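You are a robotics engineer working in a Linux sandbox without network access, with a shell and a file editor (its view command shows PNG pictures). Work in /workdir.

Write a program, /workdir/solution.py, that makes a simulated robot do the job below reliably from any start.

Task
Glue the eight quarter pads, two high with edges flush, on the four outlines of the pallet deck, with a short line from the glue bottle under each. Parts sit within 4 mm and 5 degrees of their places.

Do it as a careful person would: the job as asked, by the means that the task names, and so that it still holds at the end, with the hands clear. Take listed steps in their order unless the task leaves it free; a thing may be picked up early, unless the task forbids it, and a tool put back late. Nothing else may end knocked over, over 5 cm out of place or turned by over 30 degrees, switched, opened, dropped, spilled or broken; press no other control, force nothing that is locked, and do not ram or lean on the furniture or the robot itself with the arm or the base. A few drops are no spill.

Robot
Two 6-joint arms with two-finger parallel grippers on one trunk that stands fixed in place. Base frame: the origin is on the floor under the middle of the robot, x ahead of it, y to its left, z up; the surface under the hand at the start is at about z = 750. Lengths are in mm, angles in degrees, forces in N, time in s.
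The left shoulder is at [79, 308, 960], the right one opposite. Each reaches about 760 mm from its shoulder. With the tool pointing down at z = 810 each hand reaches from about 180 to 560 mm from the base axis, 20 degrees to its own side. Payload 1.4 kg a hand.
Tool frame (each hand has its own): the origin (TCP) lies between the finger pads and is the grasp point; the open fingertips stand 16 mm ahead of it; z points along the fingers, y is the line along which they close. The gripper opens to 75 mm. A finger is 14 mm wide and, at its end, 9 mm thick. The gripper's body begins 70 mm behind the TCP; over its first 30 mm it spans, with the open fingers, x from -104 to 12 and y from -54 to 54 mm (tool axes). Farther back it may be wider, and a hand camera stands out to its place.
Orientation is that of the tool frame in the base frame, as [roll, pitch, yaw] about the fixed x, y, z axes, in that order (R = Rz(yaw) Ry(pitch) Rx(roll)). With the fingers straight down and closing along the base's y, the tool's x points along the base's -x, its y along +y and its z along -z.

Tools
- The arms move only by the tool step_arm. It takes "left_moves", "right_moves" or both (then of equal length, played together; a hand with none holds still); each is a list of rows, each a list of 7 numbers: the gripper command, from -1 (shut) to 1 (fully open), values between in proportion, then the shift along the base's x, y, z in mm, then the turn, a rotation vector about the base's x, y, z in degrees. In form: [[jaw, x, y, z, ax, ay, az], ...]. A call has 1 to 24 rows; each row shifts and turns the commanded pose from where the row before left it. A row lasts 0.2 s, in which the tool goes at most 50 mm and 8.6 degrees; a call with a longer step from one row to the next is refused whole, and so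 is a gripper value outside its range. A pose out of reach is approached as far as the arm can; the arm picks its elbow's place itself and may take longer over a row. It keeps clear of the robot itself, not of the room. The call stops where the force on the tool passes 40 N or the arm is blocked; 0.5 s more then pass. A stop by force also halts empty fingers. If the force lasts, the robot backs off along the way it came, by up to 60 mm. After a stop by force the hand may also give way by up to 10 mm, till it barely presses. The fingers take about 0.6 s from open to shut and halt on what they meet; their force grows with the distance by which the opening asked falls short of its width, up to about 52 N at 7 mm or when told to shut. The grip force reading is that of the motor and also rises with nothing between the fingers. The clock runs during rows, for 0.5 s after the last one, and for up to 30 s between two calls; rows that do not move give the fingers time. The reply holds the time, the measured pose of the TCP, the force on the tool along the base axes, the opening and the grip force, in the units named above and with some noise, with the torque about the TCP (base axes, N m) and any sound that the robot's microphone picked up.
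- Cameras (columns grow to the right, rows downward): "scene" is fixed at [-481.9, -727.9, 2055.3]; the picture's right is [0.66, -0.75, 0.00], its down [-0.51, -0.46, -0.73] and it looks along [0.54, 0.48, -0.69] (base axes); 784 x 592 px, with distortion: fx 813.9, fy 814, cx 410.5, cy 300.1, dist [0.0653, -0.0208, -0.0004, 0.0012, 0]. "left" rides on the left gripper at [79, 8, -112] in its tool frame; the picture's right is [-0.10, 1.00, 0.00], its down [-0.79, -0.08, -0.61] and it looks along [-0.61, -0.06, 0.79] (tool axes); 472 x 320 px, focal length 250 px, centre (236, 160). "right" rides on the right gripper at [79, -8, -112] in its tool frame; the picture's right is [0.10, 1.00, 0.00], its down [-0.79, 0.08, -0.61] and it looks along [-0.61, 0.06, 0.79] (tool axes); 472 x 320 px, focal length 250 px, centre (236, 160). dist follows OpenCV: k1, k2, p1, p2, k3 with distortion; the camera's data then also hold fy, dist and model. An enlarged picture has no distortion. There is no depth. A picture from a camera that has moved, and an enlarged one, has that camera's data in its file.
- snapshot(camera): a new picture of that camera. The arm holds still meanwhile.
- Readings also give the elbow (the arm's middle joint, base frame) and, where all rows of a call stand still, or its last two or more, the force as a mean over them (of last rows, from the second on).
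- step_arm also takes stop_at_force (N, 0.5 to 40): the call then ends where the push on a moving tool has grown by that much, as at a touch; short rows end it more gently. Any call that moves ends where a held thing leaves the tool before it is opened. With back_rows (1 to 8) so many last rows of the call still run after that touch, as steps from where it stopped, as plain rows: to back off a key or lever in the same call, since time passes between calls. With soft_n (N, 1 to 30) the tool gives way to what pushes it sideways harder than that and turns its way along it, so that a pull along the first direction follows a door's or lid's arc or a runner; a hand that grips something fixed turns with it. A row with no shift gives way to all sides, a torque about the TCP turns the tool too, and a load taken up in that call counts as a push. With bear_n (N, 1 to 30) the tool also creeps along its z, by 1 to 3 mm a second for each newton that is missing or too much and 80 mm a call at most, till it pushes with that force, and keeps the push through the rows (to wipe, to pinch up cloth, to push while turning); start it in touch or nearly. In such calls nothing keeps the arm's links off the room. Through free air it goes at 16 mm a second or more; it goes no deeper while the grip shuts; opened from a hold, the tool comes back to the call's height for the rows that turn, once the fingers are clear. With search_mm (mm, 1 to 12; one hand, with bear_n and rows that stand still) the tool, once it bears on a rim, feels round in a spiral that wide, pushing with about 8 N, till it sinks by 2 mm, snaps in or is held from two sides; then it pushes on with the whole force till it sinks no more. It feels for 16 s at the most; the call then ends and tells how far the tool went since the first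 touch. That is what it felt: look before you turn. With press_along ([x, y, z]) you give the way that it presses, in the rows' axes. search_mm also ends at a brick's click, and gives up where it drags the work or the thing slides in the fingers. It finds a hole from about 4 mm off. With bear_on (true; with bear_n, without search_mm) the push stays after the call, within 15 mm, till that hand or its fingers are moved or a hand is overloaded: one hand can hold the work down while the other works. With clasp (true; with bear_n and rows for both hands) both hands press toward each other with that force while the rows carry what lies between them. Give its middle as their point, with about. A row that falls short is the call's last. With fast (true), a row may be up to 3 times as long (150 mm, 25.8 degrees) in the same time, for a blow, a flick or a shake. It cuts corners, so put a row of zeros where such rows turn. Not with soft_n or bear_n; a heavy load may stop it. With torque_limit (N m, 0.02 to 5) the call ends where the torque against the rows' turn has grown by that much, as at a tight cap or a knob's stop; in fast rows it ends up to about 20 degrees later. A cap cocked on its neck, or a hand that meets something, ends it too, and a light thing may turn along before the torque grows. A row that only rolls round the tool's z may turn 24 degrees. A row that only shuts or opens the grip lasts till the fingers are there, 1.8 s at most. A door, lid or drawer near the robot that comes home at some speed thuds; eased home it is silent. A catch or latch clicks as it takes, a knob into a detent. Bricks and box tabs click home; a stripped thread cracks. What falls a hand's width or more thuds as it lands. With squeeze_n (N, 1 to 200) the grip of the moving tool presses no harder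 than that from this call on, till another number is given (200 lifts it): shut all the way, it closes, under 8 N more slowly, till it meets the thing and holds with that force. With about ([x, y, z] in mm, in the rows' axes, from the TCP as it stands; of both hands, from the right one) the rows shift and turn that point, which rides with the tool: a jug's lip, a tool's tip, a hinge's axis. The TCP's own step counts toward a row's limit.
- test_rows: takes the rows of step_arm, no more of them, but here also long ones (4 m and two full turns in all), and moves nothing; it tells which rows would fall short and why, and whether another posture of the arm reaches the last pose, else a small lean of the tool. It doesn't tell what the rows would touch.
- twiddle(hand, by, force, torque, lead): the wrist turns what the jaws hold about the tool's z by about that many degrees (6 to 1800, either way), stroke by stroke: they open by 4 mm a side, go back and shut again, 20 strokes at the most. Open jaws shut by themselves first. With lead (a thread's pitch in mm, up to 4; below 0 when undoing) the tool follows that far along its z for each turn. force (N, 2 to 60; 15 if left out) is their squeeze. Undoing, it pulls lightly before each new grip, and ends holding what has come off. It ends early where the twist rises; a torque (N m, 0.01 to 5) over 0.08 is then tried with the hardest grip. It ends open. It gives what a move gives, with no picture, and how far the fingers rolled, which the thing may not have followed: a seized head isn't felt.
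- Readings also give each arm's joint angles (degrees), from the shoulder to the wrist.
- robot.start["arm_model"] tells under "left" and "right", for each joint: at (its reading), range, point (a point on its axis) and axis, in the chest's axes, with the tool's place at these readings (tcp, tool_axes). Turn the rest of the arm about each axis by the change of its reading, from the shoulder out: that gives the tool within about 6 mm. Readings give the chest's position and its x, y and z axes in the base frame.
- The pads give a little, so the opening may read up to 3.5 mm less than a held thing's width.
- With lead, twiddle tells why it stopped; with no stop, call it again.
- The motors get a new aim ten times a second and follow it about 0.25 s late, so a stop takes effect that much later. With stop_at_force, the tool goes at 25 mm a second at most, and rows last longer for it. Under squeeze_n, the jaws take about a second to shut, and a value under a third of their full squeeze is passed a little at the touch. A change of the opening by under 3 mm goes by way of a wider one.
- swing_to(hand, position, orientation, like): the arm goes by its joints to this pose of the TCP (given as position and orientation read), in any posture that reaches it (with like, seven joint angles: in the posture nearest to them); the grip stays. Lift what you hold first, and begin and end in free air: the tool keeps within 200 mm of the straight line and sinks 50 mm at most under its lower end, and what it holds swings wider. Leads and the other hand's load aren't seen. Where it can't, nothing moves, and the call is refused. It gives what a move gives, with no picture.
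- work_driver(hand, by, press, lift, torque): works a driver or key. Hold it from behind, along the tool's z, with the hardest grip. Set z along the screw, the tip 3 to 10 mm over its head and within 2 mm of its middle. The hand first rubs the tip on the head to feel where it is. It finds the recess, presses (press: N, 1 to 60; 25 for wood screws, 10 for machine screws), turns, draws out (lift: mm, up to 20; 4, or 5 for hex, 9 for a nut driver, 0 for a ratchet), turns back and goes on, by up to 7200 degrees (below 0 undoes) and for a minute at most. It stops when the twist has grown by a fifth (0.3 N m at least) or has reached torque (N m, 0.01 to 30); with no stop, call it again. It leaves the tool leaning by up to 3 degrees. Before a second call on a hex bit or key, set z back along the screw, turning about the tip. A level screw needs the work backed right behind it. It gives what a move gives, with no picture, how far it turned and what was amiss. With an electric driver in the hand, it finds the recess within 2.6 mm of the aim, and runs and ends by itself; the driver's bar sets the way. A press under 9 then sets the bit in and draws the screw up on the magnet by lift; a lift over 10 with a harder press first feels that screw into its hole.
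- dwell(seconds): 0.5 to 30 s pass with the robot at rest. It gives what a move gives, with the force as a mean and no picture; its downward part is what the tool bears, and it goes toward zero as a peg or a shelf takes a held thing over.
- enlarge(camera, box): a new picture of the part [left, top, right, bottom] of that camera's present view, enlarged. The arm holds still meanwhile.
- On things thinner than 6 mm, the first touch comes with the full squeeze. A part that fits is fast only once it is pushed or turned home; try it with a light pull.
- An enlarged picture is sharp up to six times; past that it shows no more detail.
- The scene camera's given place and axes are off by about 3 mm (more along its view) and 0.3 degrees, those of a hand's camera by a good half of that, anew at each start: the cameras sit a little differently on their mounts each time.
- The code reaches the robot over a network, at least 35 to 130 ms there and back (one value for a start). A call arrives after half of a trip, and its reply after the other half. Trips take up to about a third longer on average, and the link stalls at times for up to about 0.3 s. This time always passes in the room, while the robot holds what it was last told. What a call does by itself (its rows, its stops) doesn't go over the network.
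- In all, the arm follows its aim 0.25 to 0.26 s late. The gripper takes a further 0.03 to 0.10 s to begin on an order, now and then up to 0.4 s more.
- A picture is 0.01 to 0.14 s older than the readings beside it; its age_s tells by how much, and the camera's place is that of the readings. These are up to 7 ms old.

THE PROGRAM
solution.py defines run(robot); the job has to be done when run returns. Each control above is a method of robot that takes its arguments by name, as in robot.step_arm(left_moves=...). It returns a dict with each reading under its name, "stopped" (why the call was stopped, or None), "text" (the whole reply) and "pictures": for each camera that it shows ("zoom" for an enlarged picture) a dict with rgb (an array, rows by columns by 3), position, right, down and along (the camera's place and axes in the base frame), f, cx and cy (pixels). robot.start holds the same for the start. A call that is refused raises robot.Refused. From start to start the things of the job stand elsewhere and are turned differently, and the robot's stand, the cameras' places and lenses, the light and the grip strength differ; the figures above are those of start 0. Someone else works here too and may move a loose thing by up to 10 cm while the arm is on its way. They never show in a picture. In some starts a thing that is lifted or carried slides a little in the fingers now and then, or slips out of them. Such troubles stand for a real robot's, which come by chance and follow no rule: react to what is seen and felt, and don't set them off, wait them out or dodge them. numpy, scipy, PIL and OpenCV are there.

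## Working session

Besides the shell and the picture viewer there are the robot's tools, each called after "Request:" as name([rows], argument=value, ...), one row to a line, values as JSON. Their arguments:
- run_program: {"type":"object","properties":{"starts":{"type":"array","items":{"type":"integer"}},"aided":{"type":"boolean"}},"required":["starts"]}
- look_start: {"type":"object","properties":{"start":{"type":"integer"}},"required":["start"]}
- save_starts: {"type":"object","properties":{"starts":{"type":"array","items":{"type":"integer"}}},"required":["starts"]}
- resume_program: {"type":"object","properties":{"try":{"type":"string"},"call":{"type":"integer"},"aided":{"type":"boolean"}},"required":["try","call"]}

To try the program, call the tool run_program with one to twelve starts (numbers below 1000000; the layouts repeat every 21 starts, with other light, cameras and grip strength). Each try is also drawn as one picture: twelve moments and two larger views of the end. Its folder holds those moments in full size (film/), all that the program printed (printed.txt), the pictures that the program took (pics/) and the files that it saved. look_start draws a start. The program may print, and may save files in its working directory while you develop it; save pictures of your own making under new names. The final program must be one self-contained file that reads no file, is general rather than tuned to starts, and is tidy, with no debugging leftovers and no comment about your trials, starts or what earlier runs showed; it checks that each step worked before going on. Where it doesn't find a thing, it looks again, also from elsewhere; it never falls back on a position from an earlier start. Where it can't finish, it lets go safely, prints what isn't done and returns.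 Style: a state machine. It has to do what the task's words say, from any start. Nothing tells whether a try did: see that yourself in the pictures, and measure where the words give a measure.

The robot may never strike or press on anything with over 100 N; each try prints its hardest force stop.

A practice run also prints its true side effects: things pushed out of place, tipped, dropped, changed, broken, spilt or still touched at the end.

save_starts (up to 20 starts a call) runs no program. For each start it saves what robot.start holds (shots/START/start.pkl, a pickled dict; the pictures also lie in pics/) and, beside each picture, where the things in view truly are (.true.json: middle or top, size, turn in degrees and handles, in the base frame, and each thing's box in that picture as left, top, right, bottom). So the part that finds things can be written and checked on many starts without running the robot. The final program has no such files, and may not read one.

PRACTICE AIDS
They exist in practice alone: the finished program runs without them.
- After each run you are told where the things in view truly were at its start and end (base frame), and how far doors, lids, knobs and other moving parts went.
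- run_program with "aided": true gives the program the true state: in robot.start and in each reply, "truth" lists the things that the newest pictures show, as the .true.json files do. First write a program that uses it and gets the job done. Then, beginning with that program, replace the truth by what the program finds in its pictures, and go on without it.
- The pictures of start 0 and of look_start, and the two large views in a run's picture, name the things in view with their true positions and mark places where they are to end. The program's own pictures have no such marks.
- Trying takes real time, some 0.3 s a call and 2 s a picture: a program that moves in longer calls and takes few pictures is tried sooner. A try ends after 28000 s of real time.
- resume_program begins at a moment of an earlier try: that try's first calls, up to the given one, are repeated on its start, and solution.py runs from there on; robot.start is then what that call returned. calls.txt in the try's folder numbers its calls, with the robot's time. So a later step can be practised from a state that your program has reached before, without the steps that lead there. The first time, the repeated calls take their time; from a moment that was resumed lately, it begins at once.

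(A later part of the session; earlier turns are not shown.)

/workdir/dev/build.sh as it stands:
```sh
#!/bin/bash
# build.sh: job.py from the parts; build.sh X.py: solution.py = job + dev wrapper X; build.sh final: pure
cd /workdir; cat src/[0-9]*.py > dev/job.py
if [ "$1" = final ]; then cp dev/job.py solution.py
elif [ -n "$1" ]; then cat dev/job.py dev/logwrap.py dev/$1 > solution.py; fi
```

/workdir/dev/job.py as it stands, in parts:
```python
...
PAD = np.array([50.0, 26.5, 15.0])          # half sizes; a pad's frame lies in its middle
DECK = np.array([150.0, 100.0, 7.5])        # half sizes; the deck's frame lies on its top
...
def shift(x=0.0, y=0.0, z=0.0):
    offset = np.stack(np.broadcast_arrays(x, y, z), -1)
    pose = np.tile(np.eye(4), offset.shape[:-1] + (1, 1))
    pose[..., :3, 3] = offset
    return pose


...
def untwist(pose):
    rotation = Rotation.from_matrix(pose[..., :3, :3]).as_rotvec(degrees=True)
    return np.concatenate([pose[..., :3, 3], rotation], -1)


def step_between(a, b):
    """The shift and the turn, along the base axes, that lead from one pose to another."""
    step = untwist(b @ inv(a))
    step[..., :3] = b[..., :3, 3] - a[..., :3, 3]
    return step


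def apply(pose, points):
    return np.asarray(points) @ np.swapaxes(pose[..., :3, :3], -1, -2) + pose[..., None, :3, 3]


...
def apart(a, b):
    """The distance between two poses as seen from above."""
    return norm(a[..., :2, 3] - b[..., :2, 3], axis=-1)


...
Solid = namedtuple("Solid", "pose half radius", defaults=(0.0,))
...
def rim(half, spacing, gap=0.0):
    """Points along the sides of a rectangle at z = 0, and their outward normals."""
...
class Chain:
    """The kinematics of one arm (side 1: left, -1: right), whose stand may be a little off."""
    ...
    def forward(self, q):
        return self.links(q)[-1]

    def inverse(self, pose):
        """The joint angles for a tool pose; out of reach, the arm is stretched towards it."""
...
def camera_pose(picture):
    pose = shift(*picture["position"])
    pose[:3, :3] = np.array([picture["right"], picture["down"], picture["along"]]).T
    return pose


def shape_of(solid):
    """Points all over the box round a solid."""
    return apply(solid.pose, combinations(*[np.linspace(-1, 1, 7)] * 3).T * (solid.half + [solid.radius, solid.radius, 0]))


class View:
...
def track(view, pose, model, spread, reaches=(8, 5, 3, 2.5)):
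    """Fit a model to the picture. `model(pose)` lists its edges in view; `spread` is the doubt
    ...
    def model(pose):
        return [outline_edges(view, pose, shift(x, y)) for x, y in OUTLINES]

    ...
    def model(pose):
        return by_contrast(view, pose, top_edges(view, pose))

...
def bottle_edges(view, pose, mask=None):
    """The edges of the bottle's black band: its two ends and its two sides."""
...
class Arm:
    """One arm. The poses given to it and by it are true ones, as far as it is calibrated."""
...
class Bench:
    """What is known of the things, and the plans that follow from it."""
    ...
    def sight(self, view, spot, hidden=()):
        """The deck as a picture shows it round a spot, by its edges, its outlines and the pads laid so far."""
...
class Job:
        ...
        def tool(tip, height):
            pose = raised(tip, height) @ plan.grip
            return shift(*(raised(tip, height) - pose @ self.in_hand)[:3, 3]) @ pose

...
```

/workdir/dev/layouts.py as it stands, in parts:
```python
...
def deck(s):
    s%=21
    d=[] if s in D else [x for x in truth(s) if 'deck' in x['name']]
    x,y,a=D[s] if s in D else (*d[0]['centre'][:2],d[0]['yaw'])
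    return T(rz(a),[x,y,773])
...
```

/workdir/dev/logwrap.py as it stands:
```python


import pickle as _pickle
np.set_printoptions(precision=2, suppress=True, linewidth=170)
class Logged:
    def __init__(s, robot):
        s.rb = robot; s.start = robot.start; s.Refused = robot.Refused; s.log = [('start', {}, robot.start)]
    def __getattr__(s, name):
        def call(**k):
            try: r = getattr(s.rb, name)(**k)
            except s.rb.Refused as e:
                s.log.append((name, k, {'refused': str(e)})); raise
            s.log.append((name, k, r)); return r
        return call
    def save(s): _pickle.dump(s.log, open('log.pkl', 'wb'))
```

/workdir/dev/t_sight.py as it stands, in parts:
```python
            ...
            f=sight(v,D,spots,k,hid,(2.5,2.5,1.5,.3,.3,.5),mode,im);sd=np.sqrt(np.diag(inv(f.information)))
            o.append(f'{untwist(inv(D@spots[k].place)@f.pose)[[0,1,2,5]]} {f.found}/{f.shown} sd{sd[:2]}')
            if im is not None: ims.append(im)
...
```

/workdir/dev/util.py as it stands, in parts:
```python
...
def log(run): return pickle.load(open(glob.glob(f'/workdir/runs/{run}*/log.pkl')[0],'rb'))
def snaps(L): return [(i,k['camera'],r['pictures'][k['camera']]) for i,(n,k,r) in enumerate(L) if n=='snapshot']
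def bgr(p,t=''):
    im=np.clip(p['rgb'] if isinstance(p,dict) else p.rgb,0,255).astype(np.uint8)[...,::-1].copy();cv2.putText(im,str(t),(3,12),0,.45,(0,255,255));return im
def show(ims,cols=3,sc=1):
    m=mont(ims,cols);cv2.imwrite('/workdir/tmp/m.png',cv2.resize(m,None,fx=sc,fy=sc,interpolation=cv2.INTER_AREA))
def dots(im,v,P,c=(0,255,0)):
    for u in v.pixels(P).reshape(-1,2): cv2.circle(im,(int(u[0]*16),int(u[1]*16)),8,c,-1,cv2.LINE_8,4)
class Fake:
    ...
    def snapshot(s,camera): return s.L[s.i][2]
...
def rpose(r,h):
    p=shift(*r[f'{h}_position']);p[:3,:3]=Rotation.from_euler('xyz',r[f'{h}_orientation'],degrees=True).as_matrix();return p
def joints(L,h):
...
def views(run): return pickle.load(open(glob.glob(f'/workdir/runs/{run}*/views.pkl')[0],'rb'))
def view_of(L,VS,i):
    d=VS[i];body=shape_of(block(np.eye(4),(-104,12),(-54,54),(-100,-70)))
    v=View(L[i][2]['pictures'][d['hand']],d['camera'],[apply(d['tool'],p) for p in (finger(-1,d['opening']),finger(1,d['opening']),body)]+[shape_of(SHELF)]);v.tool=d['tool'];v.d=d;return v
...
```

```bash
cd /workdir/dev; cat > t1.py <<'EOF'
from util import *
for run,idx in (('018_start2',[25]),('018_start5',[158,161]),('018_start6',[25,482,484])):
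    L=log(run)
    for i in idx:
        n,k,r=L[i];print(run,i,n,{a:b for a,b in k.items() if 'moves' not in a},r.get('stopped'));print('   ',[l for l in r['text'].split('\n') if not l.startswith(('left_','right_','chest','time_s'))], [l for l in r['text'].split('\n') if 'force' in l or 'position' in l])
EOF
python3 t1.py
```

```text
018_start2 25 step_arm {} None
    ["left hand out of reach, approached as far as the arm can: row 18 (row 18: the arm would meet the robot's body; short by 5.0 mm and 3.0 degrees)", "left joints allow a turn about the tool's z of: [0.0, -120.0]"] ['left_position: [224.9, 225.2, 955.8]', 'left_force: [1.0, 0.5, 0.0]', 'left_grip_force: 0.1', 'right_position: [203.4, -534.9, 1036.3]', 'right_force: [0.6, -2.1, 0.0]', 'right_grip_force: 0.0', 'chest position: [0.1, 0.2, 960.1]']
018_start5 158 step_arm {} None
    ['right hand out of reach, approached as far as the arm can: row 2 (row 2: joint 4 at its end (1 is at the shoulder); short by 7.0 mm and 1.0 degrees)', "right joints allow a turn about the tool's z of: [120.0, -120.0]"] ['left_position: [183.8, 519.8, 1030.0]', 'left_force: [0.5, 0.0, -1.8]', 'left_grip_force: 0.0', 'right_position: [191.9, -513.1, 1068.3]', 'right_force: [-3.5, 2.4, -4.3]', 'right_grip_force: 0.0', 'chest position: [-0.0, -0.1, 960.0]']
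018_start5 161 step_arm {} None
    ['right hand out of reach, approached as far as the arm can: row 3 (row 3: joint 4 at its end (1 is at the shoulder); short by 5.0 mm and 0.0 degrees)', "right joints allow a turn about the tool's z of: [120.0, -120.0]"] ['left_position: [183.8, 519.9, 1030.3]', 'left_force: [0.8, 0.5, -0.8]', 'left_grip_force: 0.0', 'right_position: [192.7, -513.5, 1069.4]', 'right_force: [-1.4, 1.6, -2.1]', 'right_grip_force: 0.1', 'chest position: [-0.0, -0.1, 960.0]']
018_start6 25 step_arm {} None
    ["left hand out of reach, approached as far as the arm can: row 17 (row 17: the arm would meet the robot's body; short by 10.0 mm and 7.0 degrees)", "left joints allow a turn about the tool's z of: [110.0, -130.0]"] ['left_position: [224.9, 232.5, 956.1]', 'left_force: [1.2, -0.2, 2.0]', 'left_grip_force: 0.1', 'right_position: [188.1, -526.3, 1030.7]', 'right_force: [0.8, -1.4, 2.2]', 'right_grip_force: 0.1', 'chest position: [0.1, -0.1, 960.2]']
018_start6 482 snapshot {'camera': 'right'} None
    ['taken'] []
018_start6 484 step_arm {'squeeze_n': 25.0} None
    ["right hand out of reach, approached as far as the arm can: row 1 (row 1: the arm can't take that pose from this posture; short by 0.0 mm and 4.0 degrees)", "right joints allow a turn about the tool's z of: [170.0, -70.0]"] ['left_position: [183.5, 521.9, 1036.2]', 'left_force: [1.2, 1.2, -0.2]', 'left_mean force: [1.06, 1.15, 1.13]', 'left_grip_force: 0.1', 'right_position: [472.2, 88.0, 833.9]', 'right_force: [0.0, 0.4, 0.0]', 'right_mean force: [1.09, 1.0, 0.38]', 'right_grip_force: 0.1', 'chest position: [0.1, -0.1, 960.2]']
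```

```bash
cd /workdir/dev; cat > t1.py <<'EOF'
from util import *
L=log('018_start2');VS=views('018_start2')
ims=[]
for i in (52,58,60,78,87,91):
    if i not in VS: print(i,[k for k in VS if abs(k-i)<4]);continue
    v=view_of(L,VS,i);im=bgr(v,i)
    p=v.tool@v.d['in_hand'] if v.d['in_hand'] is not None else v.d['bottle']
    dots(im,v,apply(p,bottle_edges(v,p)[0].points));ims.append(im)
show(ims,3)
print([k for k in VS if 45<k<62])
EOF
python3 t1.py
```

```text
52 [51]
[48, 51, 58, 60]
```

View /workdir/tmp/m.png

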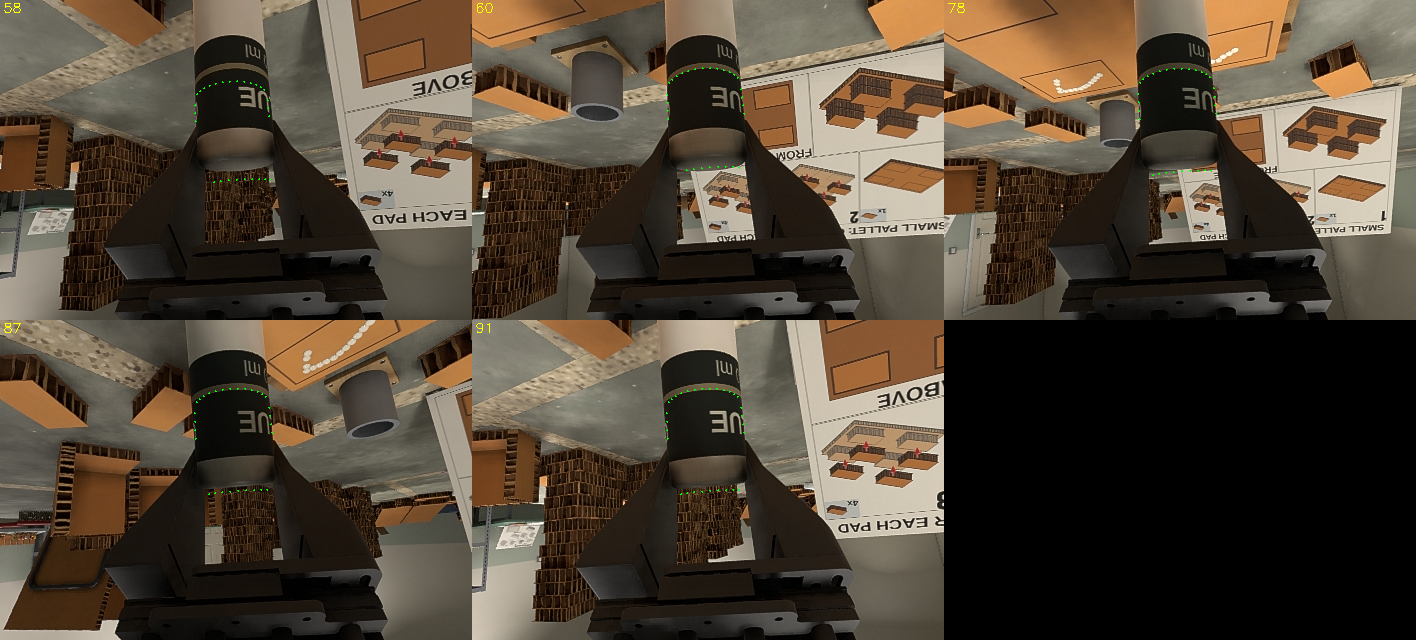

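```bash
cd /workdir/dev; cat > t1.py <<'EOF'
from util import *
L=log('018_start2');VS=views('018_start2')
for i in range(50,70):
    n,k,r=L[i]
    if 'left_force' in r: print(i,n,len(k.get('left_moves',[])),r['left_position'],r['left_force'],r['left_gripper_width'],r['left_grip_force'],[l for l in r['text'].split('\n') if not l.startswith(('left_','right_','chest','time_s'))])
for i in (58,60,69,78,87,91,101,110,200):
    if i not in VS: continue
    v=view_of(L,VS,i);p=v.tool@VS[58]['in_hand']
    o=[]
    for dz in (0,-8,-16,-24,-32):
        f=track(v,p@shift(z=dz),lambda q:bottle_edges(v,q),(5,3,4,2,5,0),(12,8,5,3,2.5));o.append((f.found,f.shown,untwist(inv(p)@f.pose).round(1)[:5].tolist()))
    print(i,*o)
EOF
python3 t1.py
```

```text
50 step_arm 19 [556.1, 94.4, 926.4] [0.1, 0.1, 1.6] 75.3 0.1 ["left joints allow a turn about the tool's z of: [120.0, -110.0]"]
52 step_arm 8 [594.2, 76.7, 883.5] [-6.2, 2.0, 0.1] 75.3 0.1 ["left joints allow a turn about the tool's z of: [120.0, -110.0]"]
53 step_arm 3 [596.4, 78.5, 880.8] [-5.2, 2.4, -0.3] 75.3 0.1 ["left joints allow a turn about the tool's z of: [120.0, -110.0]"]
54 step_arm 3 [591.5, 81.4, 875.4] [3.1, -2.4, 0.3] 75.3 0.1 ["left joints allow a turn about the tool's z of: [120.0, -110.0]"]
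55 step_arm 3 [592.7, 80.1, 879.2] [-1.9, 1.2, -1.6] 75.3 0.0 ["left joints allow a turn about the tool's z of: [120.0, -110.0]"]
56 step_arm 2 [592.2, 80.6, 879.6] [-1.6, 1.2, 0.7] 40.6 60.0 ["left joints allow a turn about the tool's z of: [120.0, -110.0]"]
57 step_arm 11 [593.7, 80.0, 949.5] [-4.8, 1.3, -2.7] 40.3 60.1 ["left joints allow a turn about the tool's z of: [120.0, -110.0]"]
59 step_arm 9 [478.8, 235.6, 912.1] [-0.2, -1.2, 1.0] 40.3 60.1 ["left joints allow a turn about the tool's z of: [120.0, -120.0]"]
61 step_arm 6 [485.8, 231.1, 902.7] [-0.7, 0.1, 5.8] 40.3 59.8 ["left joints allow a turn about the tool's z of: [120.0, -120.0]"]
62 step_arm 5 [485.9, 231.1, 902.3] [-2.2, 0.9, 7.5] 40.3 60.3 ["left joints allow a turn about the tool's z of: [120.0, -120.0]"]
63 step_arm 5 [486.2, 231.1, 901.9] [-1.2, 0.6, 10.3] 40.3 60.3 ["left joints allow a turn about the tool's z of: [120.0, -120.0]"]
64 step_arm 5 [486.2, 230.9, 901.8] [-2.5, 0.6, 9.5] 40.3 60.5 ["left joints allow a turn about the tool's z of: [120.0, -120.0]"]
65 step_arm 24 [489.4, 266.5, 900.5] [0.8, -3.1, 6.8] 40.3 60.4 ["left joints allow a turn about the tool's z of: [110.0, -120.0]"]
66 step_arm 1 [489.4, 266.6, 900.4] [0.3, -3.3, 7.7] 40.3 59.9 ["left joints allow a turn about the tool's z of: [110.0, -120.0]"]
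67 step_arm 7 [481.2, 286.7, 910.0] [1.0, -0.7, -3.1] 40.3 60.0 ["left joints allow a turn about the tool's z of: [110.0, -120.0]"]
68 step_arm 9 [481.4, 53.4, 904.4] [2.4, -0.6, 5.7] 40.3 60.1 ["left joints allow a turn about the tool's z of: [120.0, -110.0]"]
58 (20, 30, [-2.4, 1.0, -4.3, -0.2, -1.1]) (19, 33, [2.6, -2.1, -11.7, -1.1, 2.2]) (12, 34, [-1.3, 0.8, -13.8, -0.3, -1.1]) (37, 38, [-4.1, 1.3, -24.1, -0.0, 0.3]) (35, 38, [-4.6, 1.0, -24.8, -0.1, 1.1])
60 (21, 29, [-4.7, 1.0, -3.4, -0.2, -0.6]) (24, 30, [-6.3, 1.3, -4.8, -0.0, 1.5]) (14, 34, [-1.2, 0.8, -13.8, -0.3, -1.2]) (37, 38, [-4.1, 1.4, -24.2, 0.0, 0.4]) (37, 38, [-4.6, 1.3, -24.7, 0.0, 1.0])
69 (16, 29, [-7.7, 0.7, -0.7, -0.3, -1.2]) (22, 32, [4.1, -0.9, -10.7, -0.2, 0.5]) (14, 33, [-1.8, 0.3, -13.7, -0.6, -1.5]) (37, 38, [-10.2, 0.8, -23.4, -0.2, 2.7]) (37, 38, [-10.7, 0.8, -23.9, -0.2, 3.3])
78 (18, 29, [-4.6, 1.1, -2.7, -0.2, -1.2]) (22, 29, [-6.6, 1.4, -3.9, 0.0, 0.8]) (35, 38, [-10.3, 0.9, -22.4, -0.2, 1.9]) (35, 38, [-11.0, 0.8, -23.0, -0.2, 2.7]) (19, 46, [-3.4, -0.1, -32.4, -0.7, -1.5])
87 (15, 29, [-3.9, 1.3, -0.7, -0.1, -2.7]) (17, 29, [-5.3, -0.8, -2.6, 0.3, -0.2]) (13, 36, [1.9, -0.7, -21.1, -0.0, -0.4]) (22, 37, [-19.5, 0.2, -17.6, -0.4, 2.7]) (13, 45, [2.5, 1.4, -29.1, -0.0, -4.7])
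91 (12, 28, [-4.3, 0.5, 0.5, -0.5, -3.5]) (12, 30, [-4.8, -0.8, -5.1, 0.1, 1.5]) (14, 35, [-3.2, 0.6, -16.4, -0.4, -3.0]) (29, 37, [-22.2, 0.4, -19.4, -0.5, 5.6]) (14, 43, [4.5, 1.2, -29.6, -0.3, -4.9])
101 (15, 29, [-2.8, 1.0, -1.5, -0.3, -2.6]) (17, 29, [-4.7, 1.0, -2.6, -0.3, -0.7]) (16, 35, [-2.6, -0.2, -15.8, -0.7, -3.7]) (24, 37, [-21.9, 0.7, -19.0, -0.3, 5.1]) (14, 43, [4.2, 1.2, -29.8, -0.3, -4.8])
110 (15, 29, [-3.9, 1.0, -1.3, -0.3, -2.1]) (15, 29, [-5.5, 1.0, -2.4, -0.2, -0.4]) (14, 36, [1.4, -1.1, -19.5, -0.1, -1.6]) (25, 37, [-22.1, 0.7, -19.1, -0.3, 5.2]) (15, 44, [3.9, 1.4, -29.9, -0.2, -4.6])
```

```bash
cd /workdir/dev; cat > t2.py <<'EOF'
from util import *
import job
run=sys.argv[1];L=log(run);VS=views(run)
ims=[]
def bench_of(v):
    b=Bench(v.d['deck'],[]);b.bottle=v.d['bottle']
    for s,p in zip(b.spots,v.d['pads']): s.pads=list(p)
    return b
tk=job.track;last=[None]
def tr(view,pose,model,*a,**k):
    f=tk(view,pose,model,*a,**k);last[0]=(f,model(f.pose));return f
job.track=tr
for i in map(int,sys.argv[2:]):
    v=view_of(L,VS,i);im=bgr(v,i);b=bench_of(v)
    spot=min(b.spots,key=lambda s:apart(b.deck@s.place,v.tool))
    hid=[shape_of(Solid(v.tool@v.d['in_hand'],PAD+1))] if v.d['holding']=='pad' else []
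    b.sight(v,spot,hid);f,G=last[0]
    for g in G:
        if len(g.points): dots(im,v,apply(f.pose,g.points))
    cv2.putText(im,f'{f.found}/{f.shown}',(50,12),0,.45,(0,255,255));ims.append(im)
show(ims,3)
EOF
python3 t2.py 018_start1 341 343 466 484 486 510 594 598 371
```

```text
(no output)
```

View /workdir/tmp/m.png

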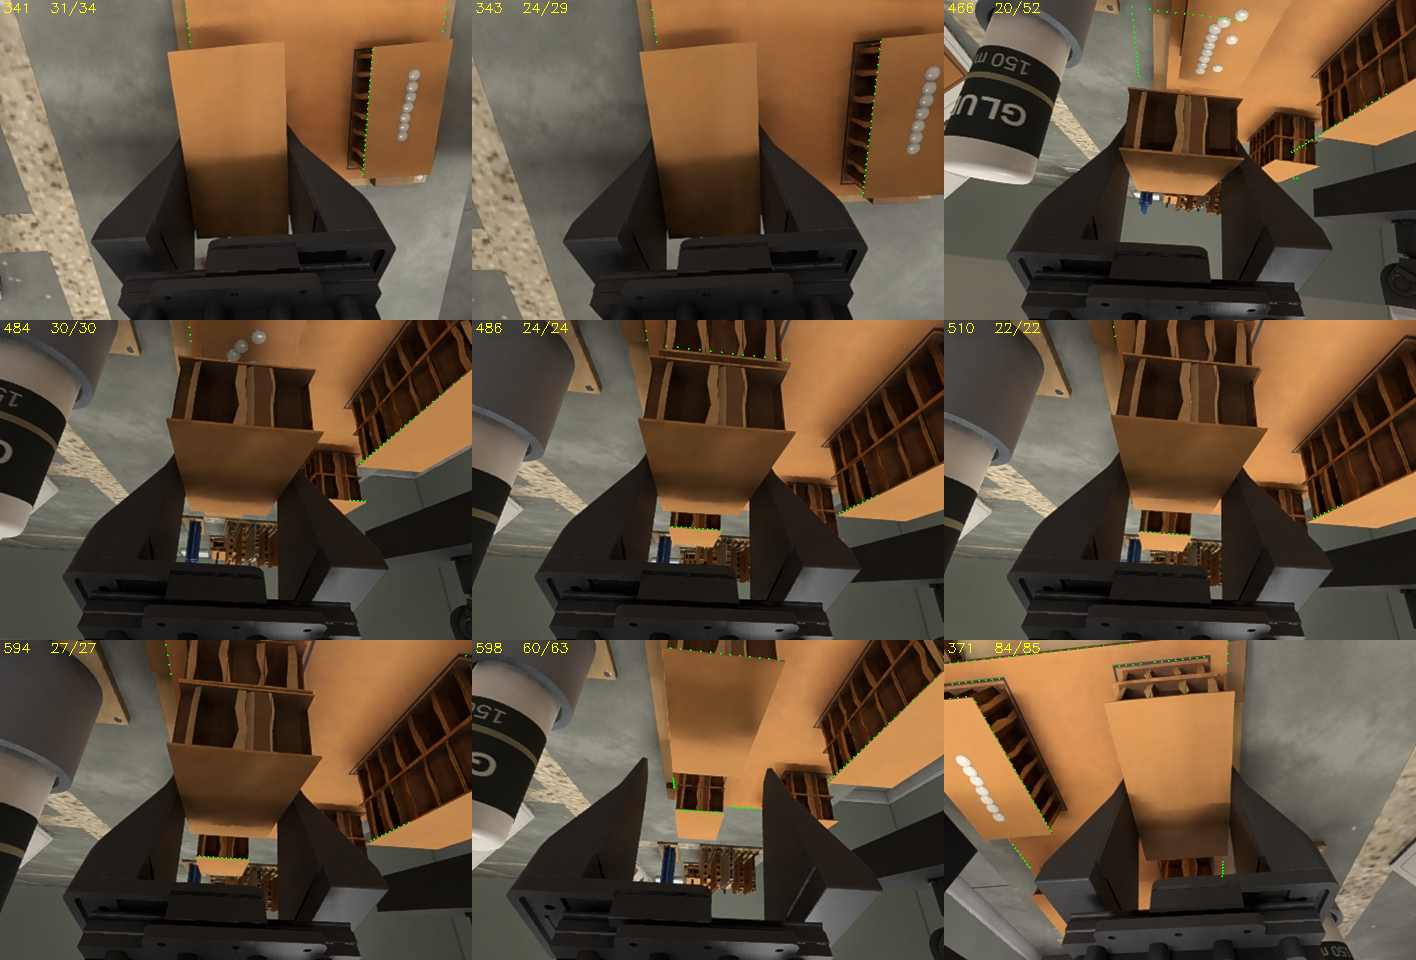

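```bash
cd /workdir/dev; head -c 700 ../shots/1/pics/000_scene.true.json; echo; ls ../runs/018_start1 ../runs/018_start1/film; cat > t1.py <<'EOF'
from util import *
L=log('018_start1')
for i,A,q,r in joints(L,'right'):
    if i in (463,465,483,485): print(i,A[-1].round(1),q.round(1),r['right_joint angles'],r['right_force'])
for i in (465,466): print(L[i][0],L[i][2].get('text')[:300])
EOF
python3 t1.py
```

```text
{"time_s": 0.0, "things": [{"name": "quarter pad", "centre": [310.0, -164.0, 765.0], "size": [100.0, 53.0, 30.0], "yaw": -19.0, "tilt": 0, "foot_top_z": [750.0, 780.0], "box": [493, 187, 555, 238]}, {"name": "quarter pad", "centre": [299.0, 409.0, 765.0], "size": [100.0, 53.0, 30.0], "yaw": -85.0, "tilt": 0, "foot_top_z": [750.0, 780.0], "box": [428, 460, 475, 531]}, {"name": "quarter pad", "centre": [423.0, -177.0, 765.0], "size": [100.0, 53.0, 30.0], "yaw": -88.0, "tilt": 0, "foot_top_z": [750.0, 780.0], "box": [448, 167, 486, 221]}, {"name": "quarter pad", "centre": [377.0, 374.0, 765.0], "size": [100.0, 53.0, 30.0], "yaw": -86.0, "tilt": 0, "foot_top_z": [750.0, 780.0], "box": [385, 425,
../runs/018_start1:
calls.txt
film
film.png
log.pkl
pics
printed.txt
solution.py
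states.pkl
trace.txt
views.pkl

../runs/018_start1/film:
00_0s.png
01_42s.png
02_78s.png
03_125s.png
04_183s.png
05_256s.png
06_324s.png
07_449s.png
08_624s.png
09_819s.png
10_909s.png
11_1039s.png
463 [ 12.   70.   32.4  61.4  55.7 -60.8] [ 12.2  70.3  30.8  62.   55.3 -60.4] [12.2, 70.3, 0.0, 30.7, 62.0, 55.3, -60.4] [-8.8, -1.7, -0.6]
465 [ 30.5  43.8  71.7  41.   58.7 -49.9] [ 30.5  45.   70.6  41.8  58.4 -50. ] [30.5, 45.0, 0.0, 70.5, 41.9, 58.3, -50.0] [7.2, 3.4, 0.0]
483 [ 34.6  51.8  56.8  51.8  64.3 -47.7] [ 34.7  51.2  56.2  52.1  64.6 -47.2] [34.7, 51.2, 0.0, 56.2, 52.1, 64.6, -47.2] [0.6, 0.7, 1.5]
485 [ 34.9  52.9  63.9  43.3  64.9 -47.9] [ 34.8  52.7  62.6  44.3  64.8 -47.2] [34.8, 52.6, 0.0, 62.8, 44.1, 64.8, -47.2] [1.5, -0.1, 0.7]
step_arm time_s: 833.5
left_position: [192.5, 527.5, 1033.8]
left_orientation: [-179.7, 16.1, -120.3]
left_force: [0.8, -0.1, -0.4]
left_moment: [0.03, -0.04, -0.04]
left_gripper_width: 68.2
left_grip_force: 0.0
left_joint angles: [-60.0, -5.9, 0.0, 97.3, 72.6, 89.6, -0.3]
left_elbow: [58.1, 292.6, 1223.5]
r
snapshot taken
```

```bash
cd /workdir/dev; cat > t1.py <<'EOF'
from util import *
L=log('018_start1');VS=views('018_start1');ims=[]
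for i in (464,466,470,484):
    v=view_of(L,VS,i);im=bgr(v,i);print(L[i][2]['pictures']['right'].get('age_s'))
    for P in v.d['pads']:
        for p in P: dots(im,v,apply(v.d['deck']@p,rim(PAD,4)[0]+[0,0,15]),(0,0,255))
    dots(im,v,apply(v.d['deck'],rim(DECK,4)[0]),(255,0,0))
    dots(im,v,apply(v.tool@v.d['in_hand'],rim(PAD,4)[0]+[0,0,15]),(0,255,0))
    dots(im,v,apply(v.d['bottle'],bottle_edges(v,v.d['bottle'])[0].points),(0,255,255))
    ims.append(im)
show(ims,2,1.4)
EOF
python3 t1.py
```

```text
0.038
0.021
0.035
0.038
```

View /workdir/tmp/m.png

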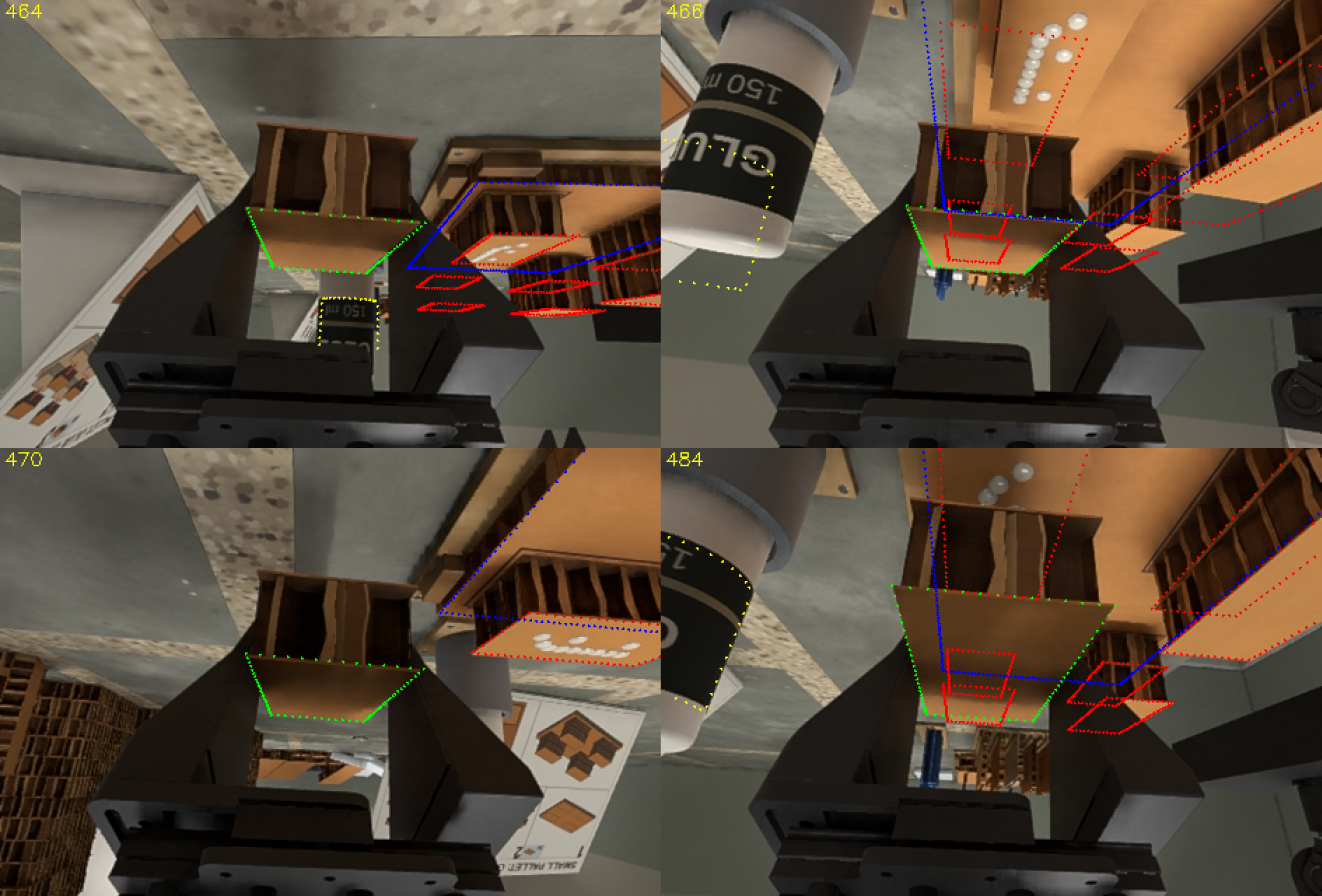

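```bash
cd /workdir/dev; cat > t1.py <<'EOF'
from util import *
L=log('018_start1');VS=views('018_start1')
a=Arm(Fake(L),'right')
for i,A,q,r in joints(L,'right'):
    if i in (465,467,468): print(i,A.round(1),q.round(1),r['time_s'],r['stopped'],r['right_force'])
p=L[466][2]['pictures']['right'];print(a.motors.inverse(camera_pose(p)@inv(a.mount)),{k:v for k,v in p.items() if k!='rgb'})
print(L[467][0],L[467][2]['right_joint angles'],L[467][2]['right_force'])
print(untwist(VS[466]['tool']), untwist(rpose(L[465][2],'right')))
EOF
python3 t1.py
```

```text
465 [[ 11.9  70.3  26.4  66.9  55.7 -60.8]
 [ 11.9  66.9  27.6  68.4  55.7 -60.8]
 [ 11.9  64.6  26.4  71.2  55.7 -60.8]
 [ 13.7  60.5  26.4  74.8  55.9 -59.7]
 [ 16.2  57.5  26.4  77.1  56.3 -58.2]
 [ 20.3  55.9  26.4  77.3  57.  -55.9]
 [ 24.3  54.2  26.4  77.5  57.6 -53.6]
 [ 28.1  49.5  32.6  73.8  58.3 -51.3]
 [ 29.8  42.2  53.9  59.2  58.5 -50.3]
 [ 30.4  40.9  64.7  49.5  58.7 -49.9]
 [ 30.5  43.1  69.7  43.8  58.7 -49.9]
 [ 30.5  43.8  71.7  41.   58.7 -49.9]
 [ 30.5  43.8  71.7  41.   58.7 -49.9]] [ 30.5  45.   70.6  41.8  58.4 -50. ] 833.5 None [7.2, 3.4, 0.0]
468 [[ 30.5  43.3  71.   42.5  58.6 -50. ]
 [ 30.5  42.9  70.   44.   58.6 -50. ]
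 [ 30.5  42.6  68.8  45.4  58.6 -50. ]
 [ 30.5  42.3  67.6  46.9  58.6 -50. ]
 [ 30.   42.1  66.3  48.5  58.6 -50.5]
 [ 30.   41.9  65.3  49.6  58.6 -50.5]
 [ 30.   41.9  64.8  50.1  58.6 -50.5]
 [ 30.   41.9  64.8  50.1  58.6 -50.5]] [ 30.3  43.4  64.1  50.2  58.3 -50.1] 837.0 None [-1.0, 0.4, -2.5]
[ 30.44  44.95  70.66  41.68  58.31 -50.03] {'position': array([ 478.8, -118.9,  908.9]), 'right': array([-1.  , -0.03, -0.04]), 'down': array([-0.05,  0.24,  0.97]), 'along': array([-0.02,  0.97, -0.24]), 'f': 249.8, 'cx': 236.0, 'cy': 160.0, 'age_s': 0.021}
dwell [30.5, 45.0, 0.0, 71.0, 41.9, 58.3, -50.0] [6.3, 2.5, 0.0]
[ 474.31    3.49  860.5  -107.31  107.36   33.43] [ 475.7    13.2   869.1  -102.47  107.95   36.48]
```

```bash
cd /workdir; grep -n "^46[3-7]\|^ *46[3-7]" runs/018_start1/calls.txt | cut -c1-200; cat > dev/x_look.py <<'EOF'
def run(robot):
    rb=Logged(robot)
    try:
        rb.snapshot(camera='right');rb.snapshot(camera='scene')
        r=rb.dwell(seconds=1);print(r['right_joint angles'],r['right_force'],r['right_moment'])
        rb.snapshot(camera='right');rb.enlarge(camera='scene',box=[300,100,560,300])
        r=rb.step_arm(right_moves=[[-1,0,0,3,0,0,0]]*4);print(r['right_joint angles'],r['right_force'],r['right_moment'])
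        rb.snapshot(camera='right')
    finally: rb.save()
EOF
dev/build.sh x_look.py
```

```text
463:463 830.1 s step_arm
464:464 830.2 s snapshot
465:465 833.5 s step_arm
466:466 833.6 s snapshot
467:467 834.8 s dwell
```

Request:
resume_program(try="018_start1", call=465, aided=true)

```text
start 1: the program ran to its end; ended at 835 s after 7 calls; force stops 0; side effects: pl pad7 is still touched; picture: runs/019_start1/film.png
truly, at the start (base frame, mm): quarter pad middle [310.0, -164.0, 765.0], turned -19.0 degrees; quarter pad middle [299.0, 409.0, 765.0], turned -85.0 degrees; quarter pad middle [423.0, -177.0, 765.0], turned -88.0 degrees; quarter pad middle [377.0, 374.0, 765.0], turned -86.0 degrees; quarter pad middle [534.0, -126.0, 765.0], turned -118.0 degrees; quarter pad middle [619.0, 269.0, 765.0], turned -87.0 degrees; quarter pad middle [637.0, -94.0, 765.0], turned 86.0 degrees; quarter pad middle [497.0, 416.0, 765.0], turned 115.0 degrees; short wall middle [314.0, 655.0, 808.0], turned -90.0 degrees; short wall middle [347.0, 655.0, 808.0], turned -90.0 degrees; white divider middle [380.0, 655.0, 800.0], turned -90.0 degrees; long wall middle [413.0, 655.0, 808.0], turned -90.0 degrees; long wall middle [446.0, 655.0, 808.0], turned -90.0 degrees; corner post middle [545.0, 590.0, 821.0], turned 180.0 degrees; corner protector middle [445.0, -452.0, 830.0], turned 10.0 degrees; pallet deck middle [415.0, 120.0, 765.0], turned -90.0 degrees
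truly, at the end (base frame, mm): quarter pad middle [354.0, 31.0, 788.0], turned 90.0 degrees; quarter pad middle [355.0, 207.0, 788.0], turned 90.0 degrees; quarter pad middle [352.0, 32.0, 819.0], turned -90.0 degrees; quarter pad middle [478.0, 207.0, 788.0], turned 90.0 degrees; quarter pad middle [481.0, 33.0, 788.0], turned -90.0 degrees; quarter pad middle [476.0, 207.0, 818.0], turned 91.0 degrees; quarter pad middle [479.0, 33.0, 862.0], turned 90.0 degrees; quarter pad middle [353.0, 209.0, 818.0], turned 90.0 degrees; foam-tipped glue bottle middle [595.0, 30.0, 839.0], turned -90.0 degrees; pallet deck middle [414.0, 121.0, 765.0], turned -90.0 degrees; short wall middle [314.0, 655.0, 808.0], turned -90.0 degrees; short wall middle [347.0, 655.0, 808.0], turned -90.0 degrees; white divider middle [380.0, 655.0, 800.0], turned -90.0 degrees; long wall middle [413.0, 655.0, 808.0], turned -90.0 degrees; long wall middle [446.0, 655.0, 808.0], turned -90.0 degrees; leaflet middle [860.0, 198.0, 883.0], turned -103.0 degrees
[30.5, 45.1, 0.0, 71.3, 41.8, 58.3, -50.1] [6.7, 2.4, 0.1] [-0.04, 0.06, 0.04]
[30.5, 44.6, 0.0, 69.8, 43.3, 58.3, -50.1] [5.1, 2.3, -1.1] [0.0, -0.05, 0.01]
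```

```bash
cd /workdir/dev; cat > t1.py <<'EOF'
from util import *
L=log('019');L0=log('018_start1')
ims=[bgr(L0[466][2]['pictures']['right'],'orig')]+[bgr(p,i) for i,c,p in snaps(L) if c=='right']
for i,c,p in snaps(L): print(i,c,p['position'],p['along'],p.get('age_s'))
ims.append(cv2.resize(bgr(L[5][2]['pictures']['zoom']),(472,320)))
show(ims,3)
print(L[1][2]['truth'][:3])
EOF
python3 t1.py; ls ../runs/018_start1/pics | head -5;  ls ../runs/018_start1/pics | wc -l
```

```text
1 right [ 478.3 -119.3  906.7] [-0.02  0.97 -0.24] 0.043
2 scene [ 237.2  864.2 1943.5] [ 0.16 -0.54 -0.83] 0.024
4 right [ 476.6 -120.5  904.8] [-0.02  0.97 -0.25] 0.03
7 right [ 477.7 -119.7  914.6] [-0.02  0.97 -0.25] 0.04
[{'name': 'quarter pad', 'centre': [354.0, 31.0, 788.0], 'size': [100.0, 53.0, 30.0], 'yaw': 90.0, 'tilt': 1, 'foot_top_z': [773.0, 804.0]}, {'name': 'quarter pad', 'centre': [355.0, 207.0, 788.0], 'size': [100.0, 53.0, 30.0], 'yaw': 90.0, 'tilt': 0, 'foot_top_z': [773.0, 803.0]}, {'name': 'quarter pad', 'centre': [352.0, 32.0, 819.0], 'size': [100.0, 53.0, 30.0], 'yaw': -90.0, 'tilt': 0, 'foot_top_z': [804.0, 834.0]}]
000_left.json
000_left.png
000_right.json
000_right.png
000_scene.json
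332
```

View /workdir/tmp/m.png

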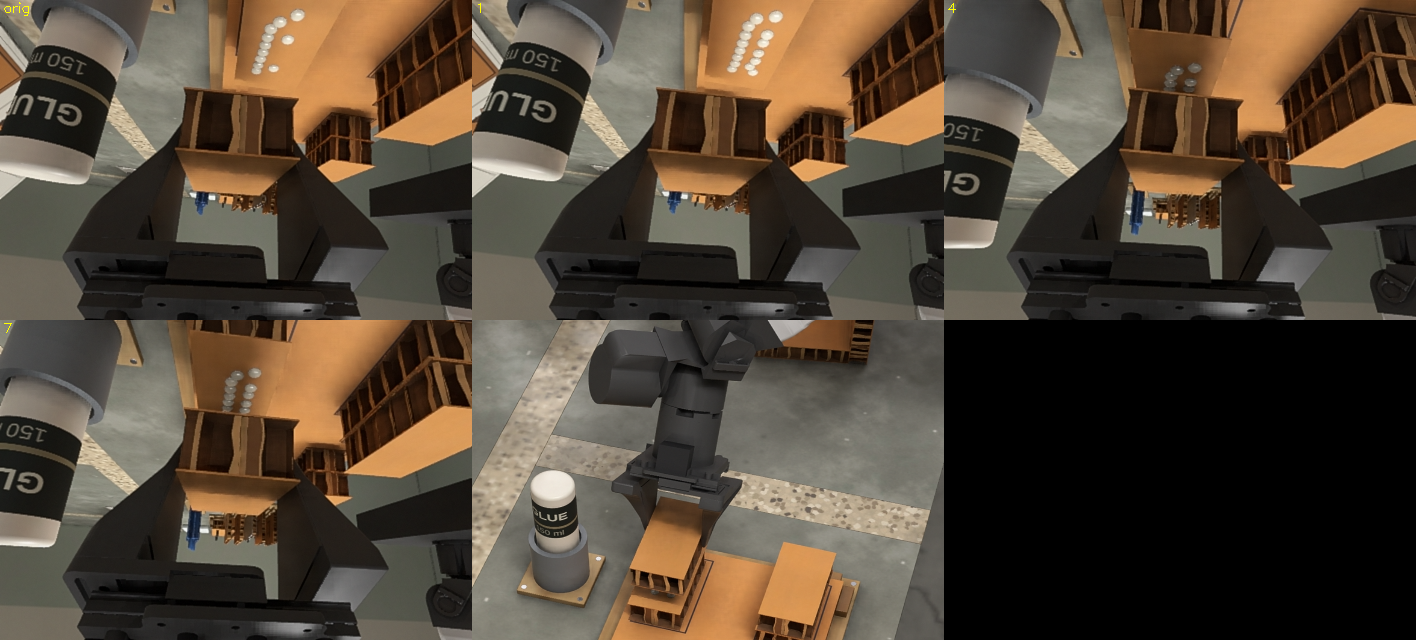

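```bash
cd /workdir/dev; cat > t1.py <<'EOF'
from util import *
L=log('018_start1')
for h,rng in (('left',(363,382)),('left',(393,407)),('right',(530,557))):
  c=Chain(1 if h=='left' else -1);prev=None
  for i,A,q,r in joints(L,h):
    if rng[0]<=i<=rng[1]:
        if prev: print(i,len(A),'daim',(A[-1]-prev[0]).round(2),'dq',(q-prev[1]).round(2),'aim-q',(A[-1]-q).round(1),'dtcp',step_between(c.forward(prev[1]),c.forward(q))[:3].round(1),'L' if L[i+1][0]=='snapshot' else '')
        prev=(A[-1],q)
  print()
EOF
python3 t1.py
```

```text
365 3 daim [-0.   -0.   -0.05  1.79 -0.    0.  ] dq [ 0.07  0.02  1.23  0.34  0.04 -0.27] aim-q [ 0.5 -0.2  0.2  0.7  0.2 -0.5] dtcp [-7.9  2.2 -4.9] 
366 3 daim [ 0.    0.    0.73 -2.93  0.   -0.  ] dq [-0.02  0.04  0.24 -2.08 -0.08  0.02] aim-q [ 0.5 -0.3  0.7 -0.1  0.2 -0.5] dtcp [ 6.9 -2.3 -1.7] 
367 3 daim [ 0.   0.   0.   1.3 -0.   0. ] dq [ 0.06 -0.13  0.32 -0.16  0.09 -0.04] aim-q [ 0.5 -0.2  0.4  1.4  0.2 -0.5] dtcp [-0.8  0.1 -0.3] 
368 3 daim [-0.    0.   -0.    0.15  0.   -0.  ] dq [0. 0. 0. 0. 0. 0.] aim-q [ 0.5 -0.2  0.4  1.5  0.2 -0.5] dtcp [0. 0. 0.] 
369 3 daim [ 0.   -0.    0.    0.25  0.    0.  ] dq [-0.02  0.09 -0.11  0.25  0.04 -0.02] aim-q [ 0.5 -0.2  0.5  1.5  0.1 -0.5] dtcp [-0.5  0.4 -0.1] 
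370 3 daim [ 0.    0.77  0.32 -0.11 -0.49  0.01] dq [ 0.02  0.    0.06 -0.18 -0.07  0.03] aim-q [ 0.5  0.5  0.8  1.6 -0.3 -0.5] dtcp [ 0.3 -0.5 -0.3] L
372 5 daim [ 0.02 -3.57 -2.55  2.47  0.42  0.01] dq [-0.   -1.7  -1.19  2.57 -0.01  0.  ] aim-q [ 0.5 -1.3 -0.6  1.5  0.1 -0.5] dtcp [-0.3  0.1 17.3] 
373 3 daim [-1.16  1.98  2.42 -3.63 -0.01  0.69] dq [-0.76  0.21  1.51 -2.55  0.05  0.16] aim-q [0.1 0.4 0.3 0.4 0.1 0.1] dtcp [ 2.9  5.2 -7.9] L
375 3 daim [ 0.   -0.16 -0.    1.94 -1.86  0.  ] dq [-0.11 -0.01  0.28  1.34 -1.54  0.05] aim-q [ 0.2  0.3  0.1  1.  -0.3  0. ] dtcp [-8.1 -1.4 -1.9] 
376 3 daim [ 0.    0.    0.   -1.57 -0.    0.  ] dq [-0.    0.2  -0.03 -1.03 -0.05  0.04] aim-q [ 0.2  0.1  0.1  0.5 -0.2 -0. ] dtcp [ 3.8 -1.3 -1.5] 
377 6 daim [ 0.    1.61  0.32 -0.13 -0.44  0.  ] dq [-0.03  0.8  -0.13  0.04 -0.43 -0.07] aim-q [ 0.2  0.9  0.5  0.3 -0.2  0. ] dtcp [-1.5 -0.6 -5.4] L
380 2 daim [0. 0. 0. 0. 0. 0.] dq [ 0.1   0.01 -0.08  0.04  0.22  0.  ] aim-q [ 0.1  0.9  0.6  0.3 -0.4  0. ] dtcp [ 0.3 -0.2  0.4] 
381 6 daim [ 0.04 -5.75 -8.21 11.29  0.19 -0.09] dq [-0.03 -3.52 -6.81 10.24 -0.29 -0.02] aim-q [ 0.2 -1.4 -0.8  1.3  0.  -0. ] dtcp [-0.2 -0.6 54.4] L

395 3 daim [ 0.   -0.    0.   -0.35 -0.16  0.  ] dq [ 0.08  0.14  0.25 -0.61 -0.01 -0.01] aim-q [ 0.8 -0.3  0.5  0.2 -0.   0.5] dtcp [ 0.4 -0.7 -1.7] 
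396 5 daim [ 0.    1.1   0.27 -0.2  -0.45  0.  ] dq [ 0.07  0.35  0.2  -0.4  -0.39  0.06] aim-q [ 0.8  0.4  0.5  0.4 -0.1  0.5] dtcp [-1.1 -1.2 -2.8] L
398 5 daim [ 0.06 -4.29 -2.29  3.58  0.05  0.05] dq [ 0.02 -2.73 -0.84  2.36 -0.02 -0.13] aim-q [ 0.8 -1.2 -0.9  1.6 -0.   0.7] dtcp [ 1.6 -0.9 17.2] 
399 3 daim [-1.51  2.52  2.07 -3.14  0.91 -0.02] dq [-0.98  1.31  1.01 -2.27  0.41  0.21] aim-q [0.3 0.1 0.1 0.7 0.5 0.4] dtcp [  2.    6.2 -10.4] L
401 3 daim [-0.    0.   -0.    0.93 -1.3  -1.61] dq [ 0.03  0.18  0.04  0.32 -0.35 -0.78] aim-q [ 0.2 -0.1  0.1  1.4 -0.5 -0.4] dtcp [-1.7 -0.3 -1.2] 
402 3 daim [ 0.   -0.    0.    0.   -0.39  0.  ] dq [-0.14  0.   -0.01  0.28 -0.66 -0.05] aim-q [ 0.4 -0.1  0.1  1.1 -0.2 -0.3] dtcp [-1.5 -0.6 -0.3] 
403 3 daim [-0.   -0.   -0.   -0.74 -0.    0.  ] dq [ 0.01  0.1   0.12 -0.22 -0.   -0.19] aim-q [ 0.4 -0.2 -0.   0.6 -0.2 -0.1] dtcp [ 0. -0. -1.] 
404 5 daim [ 0.    1.38  0.27 -0.19 -0.42 -0.  ] dq [-0.03  0.7   0.15 -0.34 -0.32  0.04] aim-q [ 0.4  0.4  0.1  0.7 -0.3 -0.2] dtcp [-1.5 -0.2 -4.3] L
407 2 daim [0. 0. 0. 0. 0. 0.] dq [-0.05  0.44 -0.09  0.16 -0.1  -0.07] aim-q [ 0.5  0.   0.2  0.6 -0.2 -0.1] dtcp [-1.   0.4 -1.9] 

532 3 daim [ 0.   -0.    0.    1.94  1.29  0.  ] dq [-0.06 -0.07  0.28  1.55  0.68 -0.08] aim-q [-0.4  0.   1.2 -0.9  0.2 -0.6] dtcp [-4.6 -6.2 -2.8] 
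533 3 daim [ 0.   0.  -0.  -1.7 -0.9  0. ] dq [-0.07  0.02 -0.03 -1.02 -0.34 -0.15] aim-q [-0.4  0.   1.3 -1.5 -0.4 -0.4] dtcp [3.4 2.7 1.1] 
534 3 daim [-0.   -0.   -0.   -0.27 -0.16  0.  ] dq [-0.02  0.04 -0.05 -0.35 -0.09 -0.2 ] aim-q [-0.4 -0.   1.3 -1.5 -0.5 -0.2] dtcp [1.4 1.  0.3] 
535 3 daim [ 0.   -0.    0.    1.27  0.   -0.  ] dq [-0.04 -0.03  0.38 -0.06 -0.25  0.1 ] aim-q [-0.3 -0.   1.  -0.1 -0.2 -0.3] dtcp [-1.6 -0.6 -1.5] 
536 5 daim [ 0.01  1.19  0.41  0.49  0.38 -0.01] dq [-0.06  0.1   0.27  0.35 -0.06 -0.02] aim-q [-0.3  1.1  1.1  0.   0.2 -0.3] dtcp [-2.2 -2.  -2.6] L
538 5 daim [-0.08 -2.96 -3.18  2.45 -0.45 -0.02] dq [ 0.04 -0.26 -2.71  2.73  0.08 -0.03] aim-q [-0.4 -1.6  0.6 -0.3 -0.3 -0.3] dtcp [ 2.1  1.6 14. ] 
539 3 daim [ 0.78  1.83  2.15 -4.29  0.89  1.24] dq [ 0.35  0.09  0.41 -2.87  0.35  0.55] aim-q [ 0.1  0.1  2.4 -1.7  0.3  0.4] dtcp [ 6.   7.2 -0.4] L
541 3 daim [-0.   -0.   -0.91  2.65 -1.06 -0.  ] dq [ 0.06  0.    0.28  1.08 -0.34  0.13] aim-q [-0.   0.1  1.2 -0.1 -0.5  0.3] dtcp [-5.8 -2.1 -2.4] 
542 8 daim [ 0.01  2.2   0.41  0.47  0.39 -0.01] dq [ 0.01  1.3  -0.26  1.19 -0.15 -0.06] aim-q [-0.   1.   1.8 -0.8  0.1  0.3] dtcp [ -5.5  -3.2 -11.2] L
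544 5 daim [-0.01 -3.34 -3.52  3.35 -0.54 -0.06] dq [ 0.   -0.7  -2.2   2.68 -0.22  0.08] aim-q [-0.  -1.6  0.5 -0.2 -0.3  0.2] dtcp [ 0.4  1.1 15.6] 
545 3 daim [ 0.08 -0.31  3.74 -6.57  1.3   0.28] dq [ 0.08 -0.23  1.79 -4.61  0.57  0.18] aim-q [-0.  -1.7  2.5 -2.1  0.5  0.3] dtcp [ 9.3  5.5 -3.5] L
547 3 daim [-0.   -0.   -0.81  2.83  0.33 -0.  ] dq [ 0.06 -0.1   0.35  1.13  0.32  0.24] aim-q [-0.1 -1.6  1.3 -0.4  0.5  0.1] dtcp [-4.9 -3.7 -2.3] 
548 3 daim [ 0.    0.    0.   -1.91  0.2  -0.  ] dq [ 0.04 -0.05 -0.49 -0.57  0.41 -0.01] aim-q [-0.1 -1.6  1.8 -1.7  0.3  0.1] dtcp [4.4 2.1 3.3] 
549 3 daim [-0.   -0.   -0.    1.81  0.   -0.  ] dq [-0.   -0.26  0.64  0.15  0.09  0.12] aim-q [-0.1 -1.3  1.2 -0.1  0.2 -0.1] dtcp [-2.5 -2.  -1.3] 
550 3 daim [-0.    0.    0.14 -1.94 -0.68 -0.  ] dq [ 0.03  0.1  -0.21 -0.98 -0.03 -0.03] aim-q [-0.2 -1.4  1.5 -1.  -0.5 -0. ] dtcp [3.7 3.  1.2] 
551 3 daim [ 0.   -0.    0.    1.86  0.   -0.  ] dq [-0.   -0.01  0.03  1.25 -0.28  0.05] aim-q [-0.2 -1.4  1.5 -0.4 -0.2 -0.1] dtcp [-4.8 -2.4 -1.2] 
552 8 daim [ 0.01  3.81  0.41  0.47  0.36 -0.01] dq [ 0.01  1.1   0.23  0.94 -0.06 -0.14] aim-q [-0.1  1.3  1.7 -0.9  0.2  0.1] dtcp [ -6.   -4.  -11.8] L
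554 5 daim [-0.01 -3.56 -3.12  3.11 -0.43 -0.14] dq [-0.03 -0.38 -2.31  2.66  0.02  0.07] aim-q [-0.1 -1.9  0.9 -0.4 -0.2 -0.2] dtcp [ 1.   0.3 13.1] 
555 3 daim [-0.71  2.42  2.17 -4.87 -0.39 -0.72] dq [-0.33  0.26  1.17 -4.03 -0.18 -0.42] aim-q [-0.5  0.3  1.9 -1.3 -0.4 -0.5] dtcp [10.5  3.9 -4.7] L
557 3 daim [ 0.    0.   -0.04  1.44  1.02 -0.  ] dq [-0.08  0.09  0.4   0.5   0.25 -0.05] aim-q [-0.4  0.2  1.4 -0.3  0.3 -0.4] dtcp [-2.4 -3.5 -3.6] 
```

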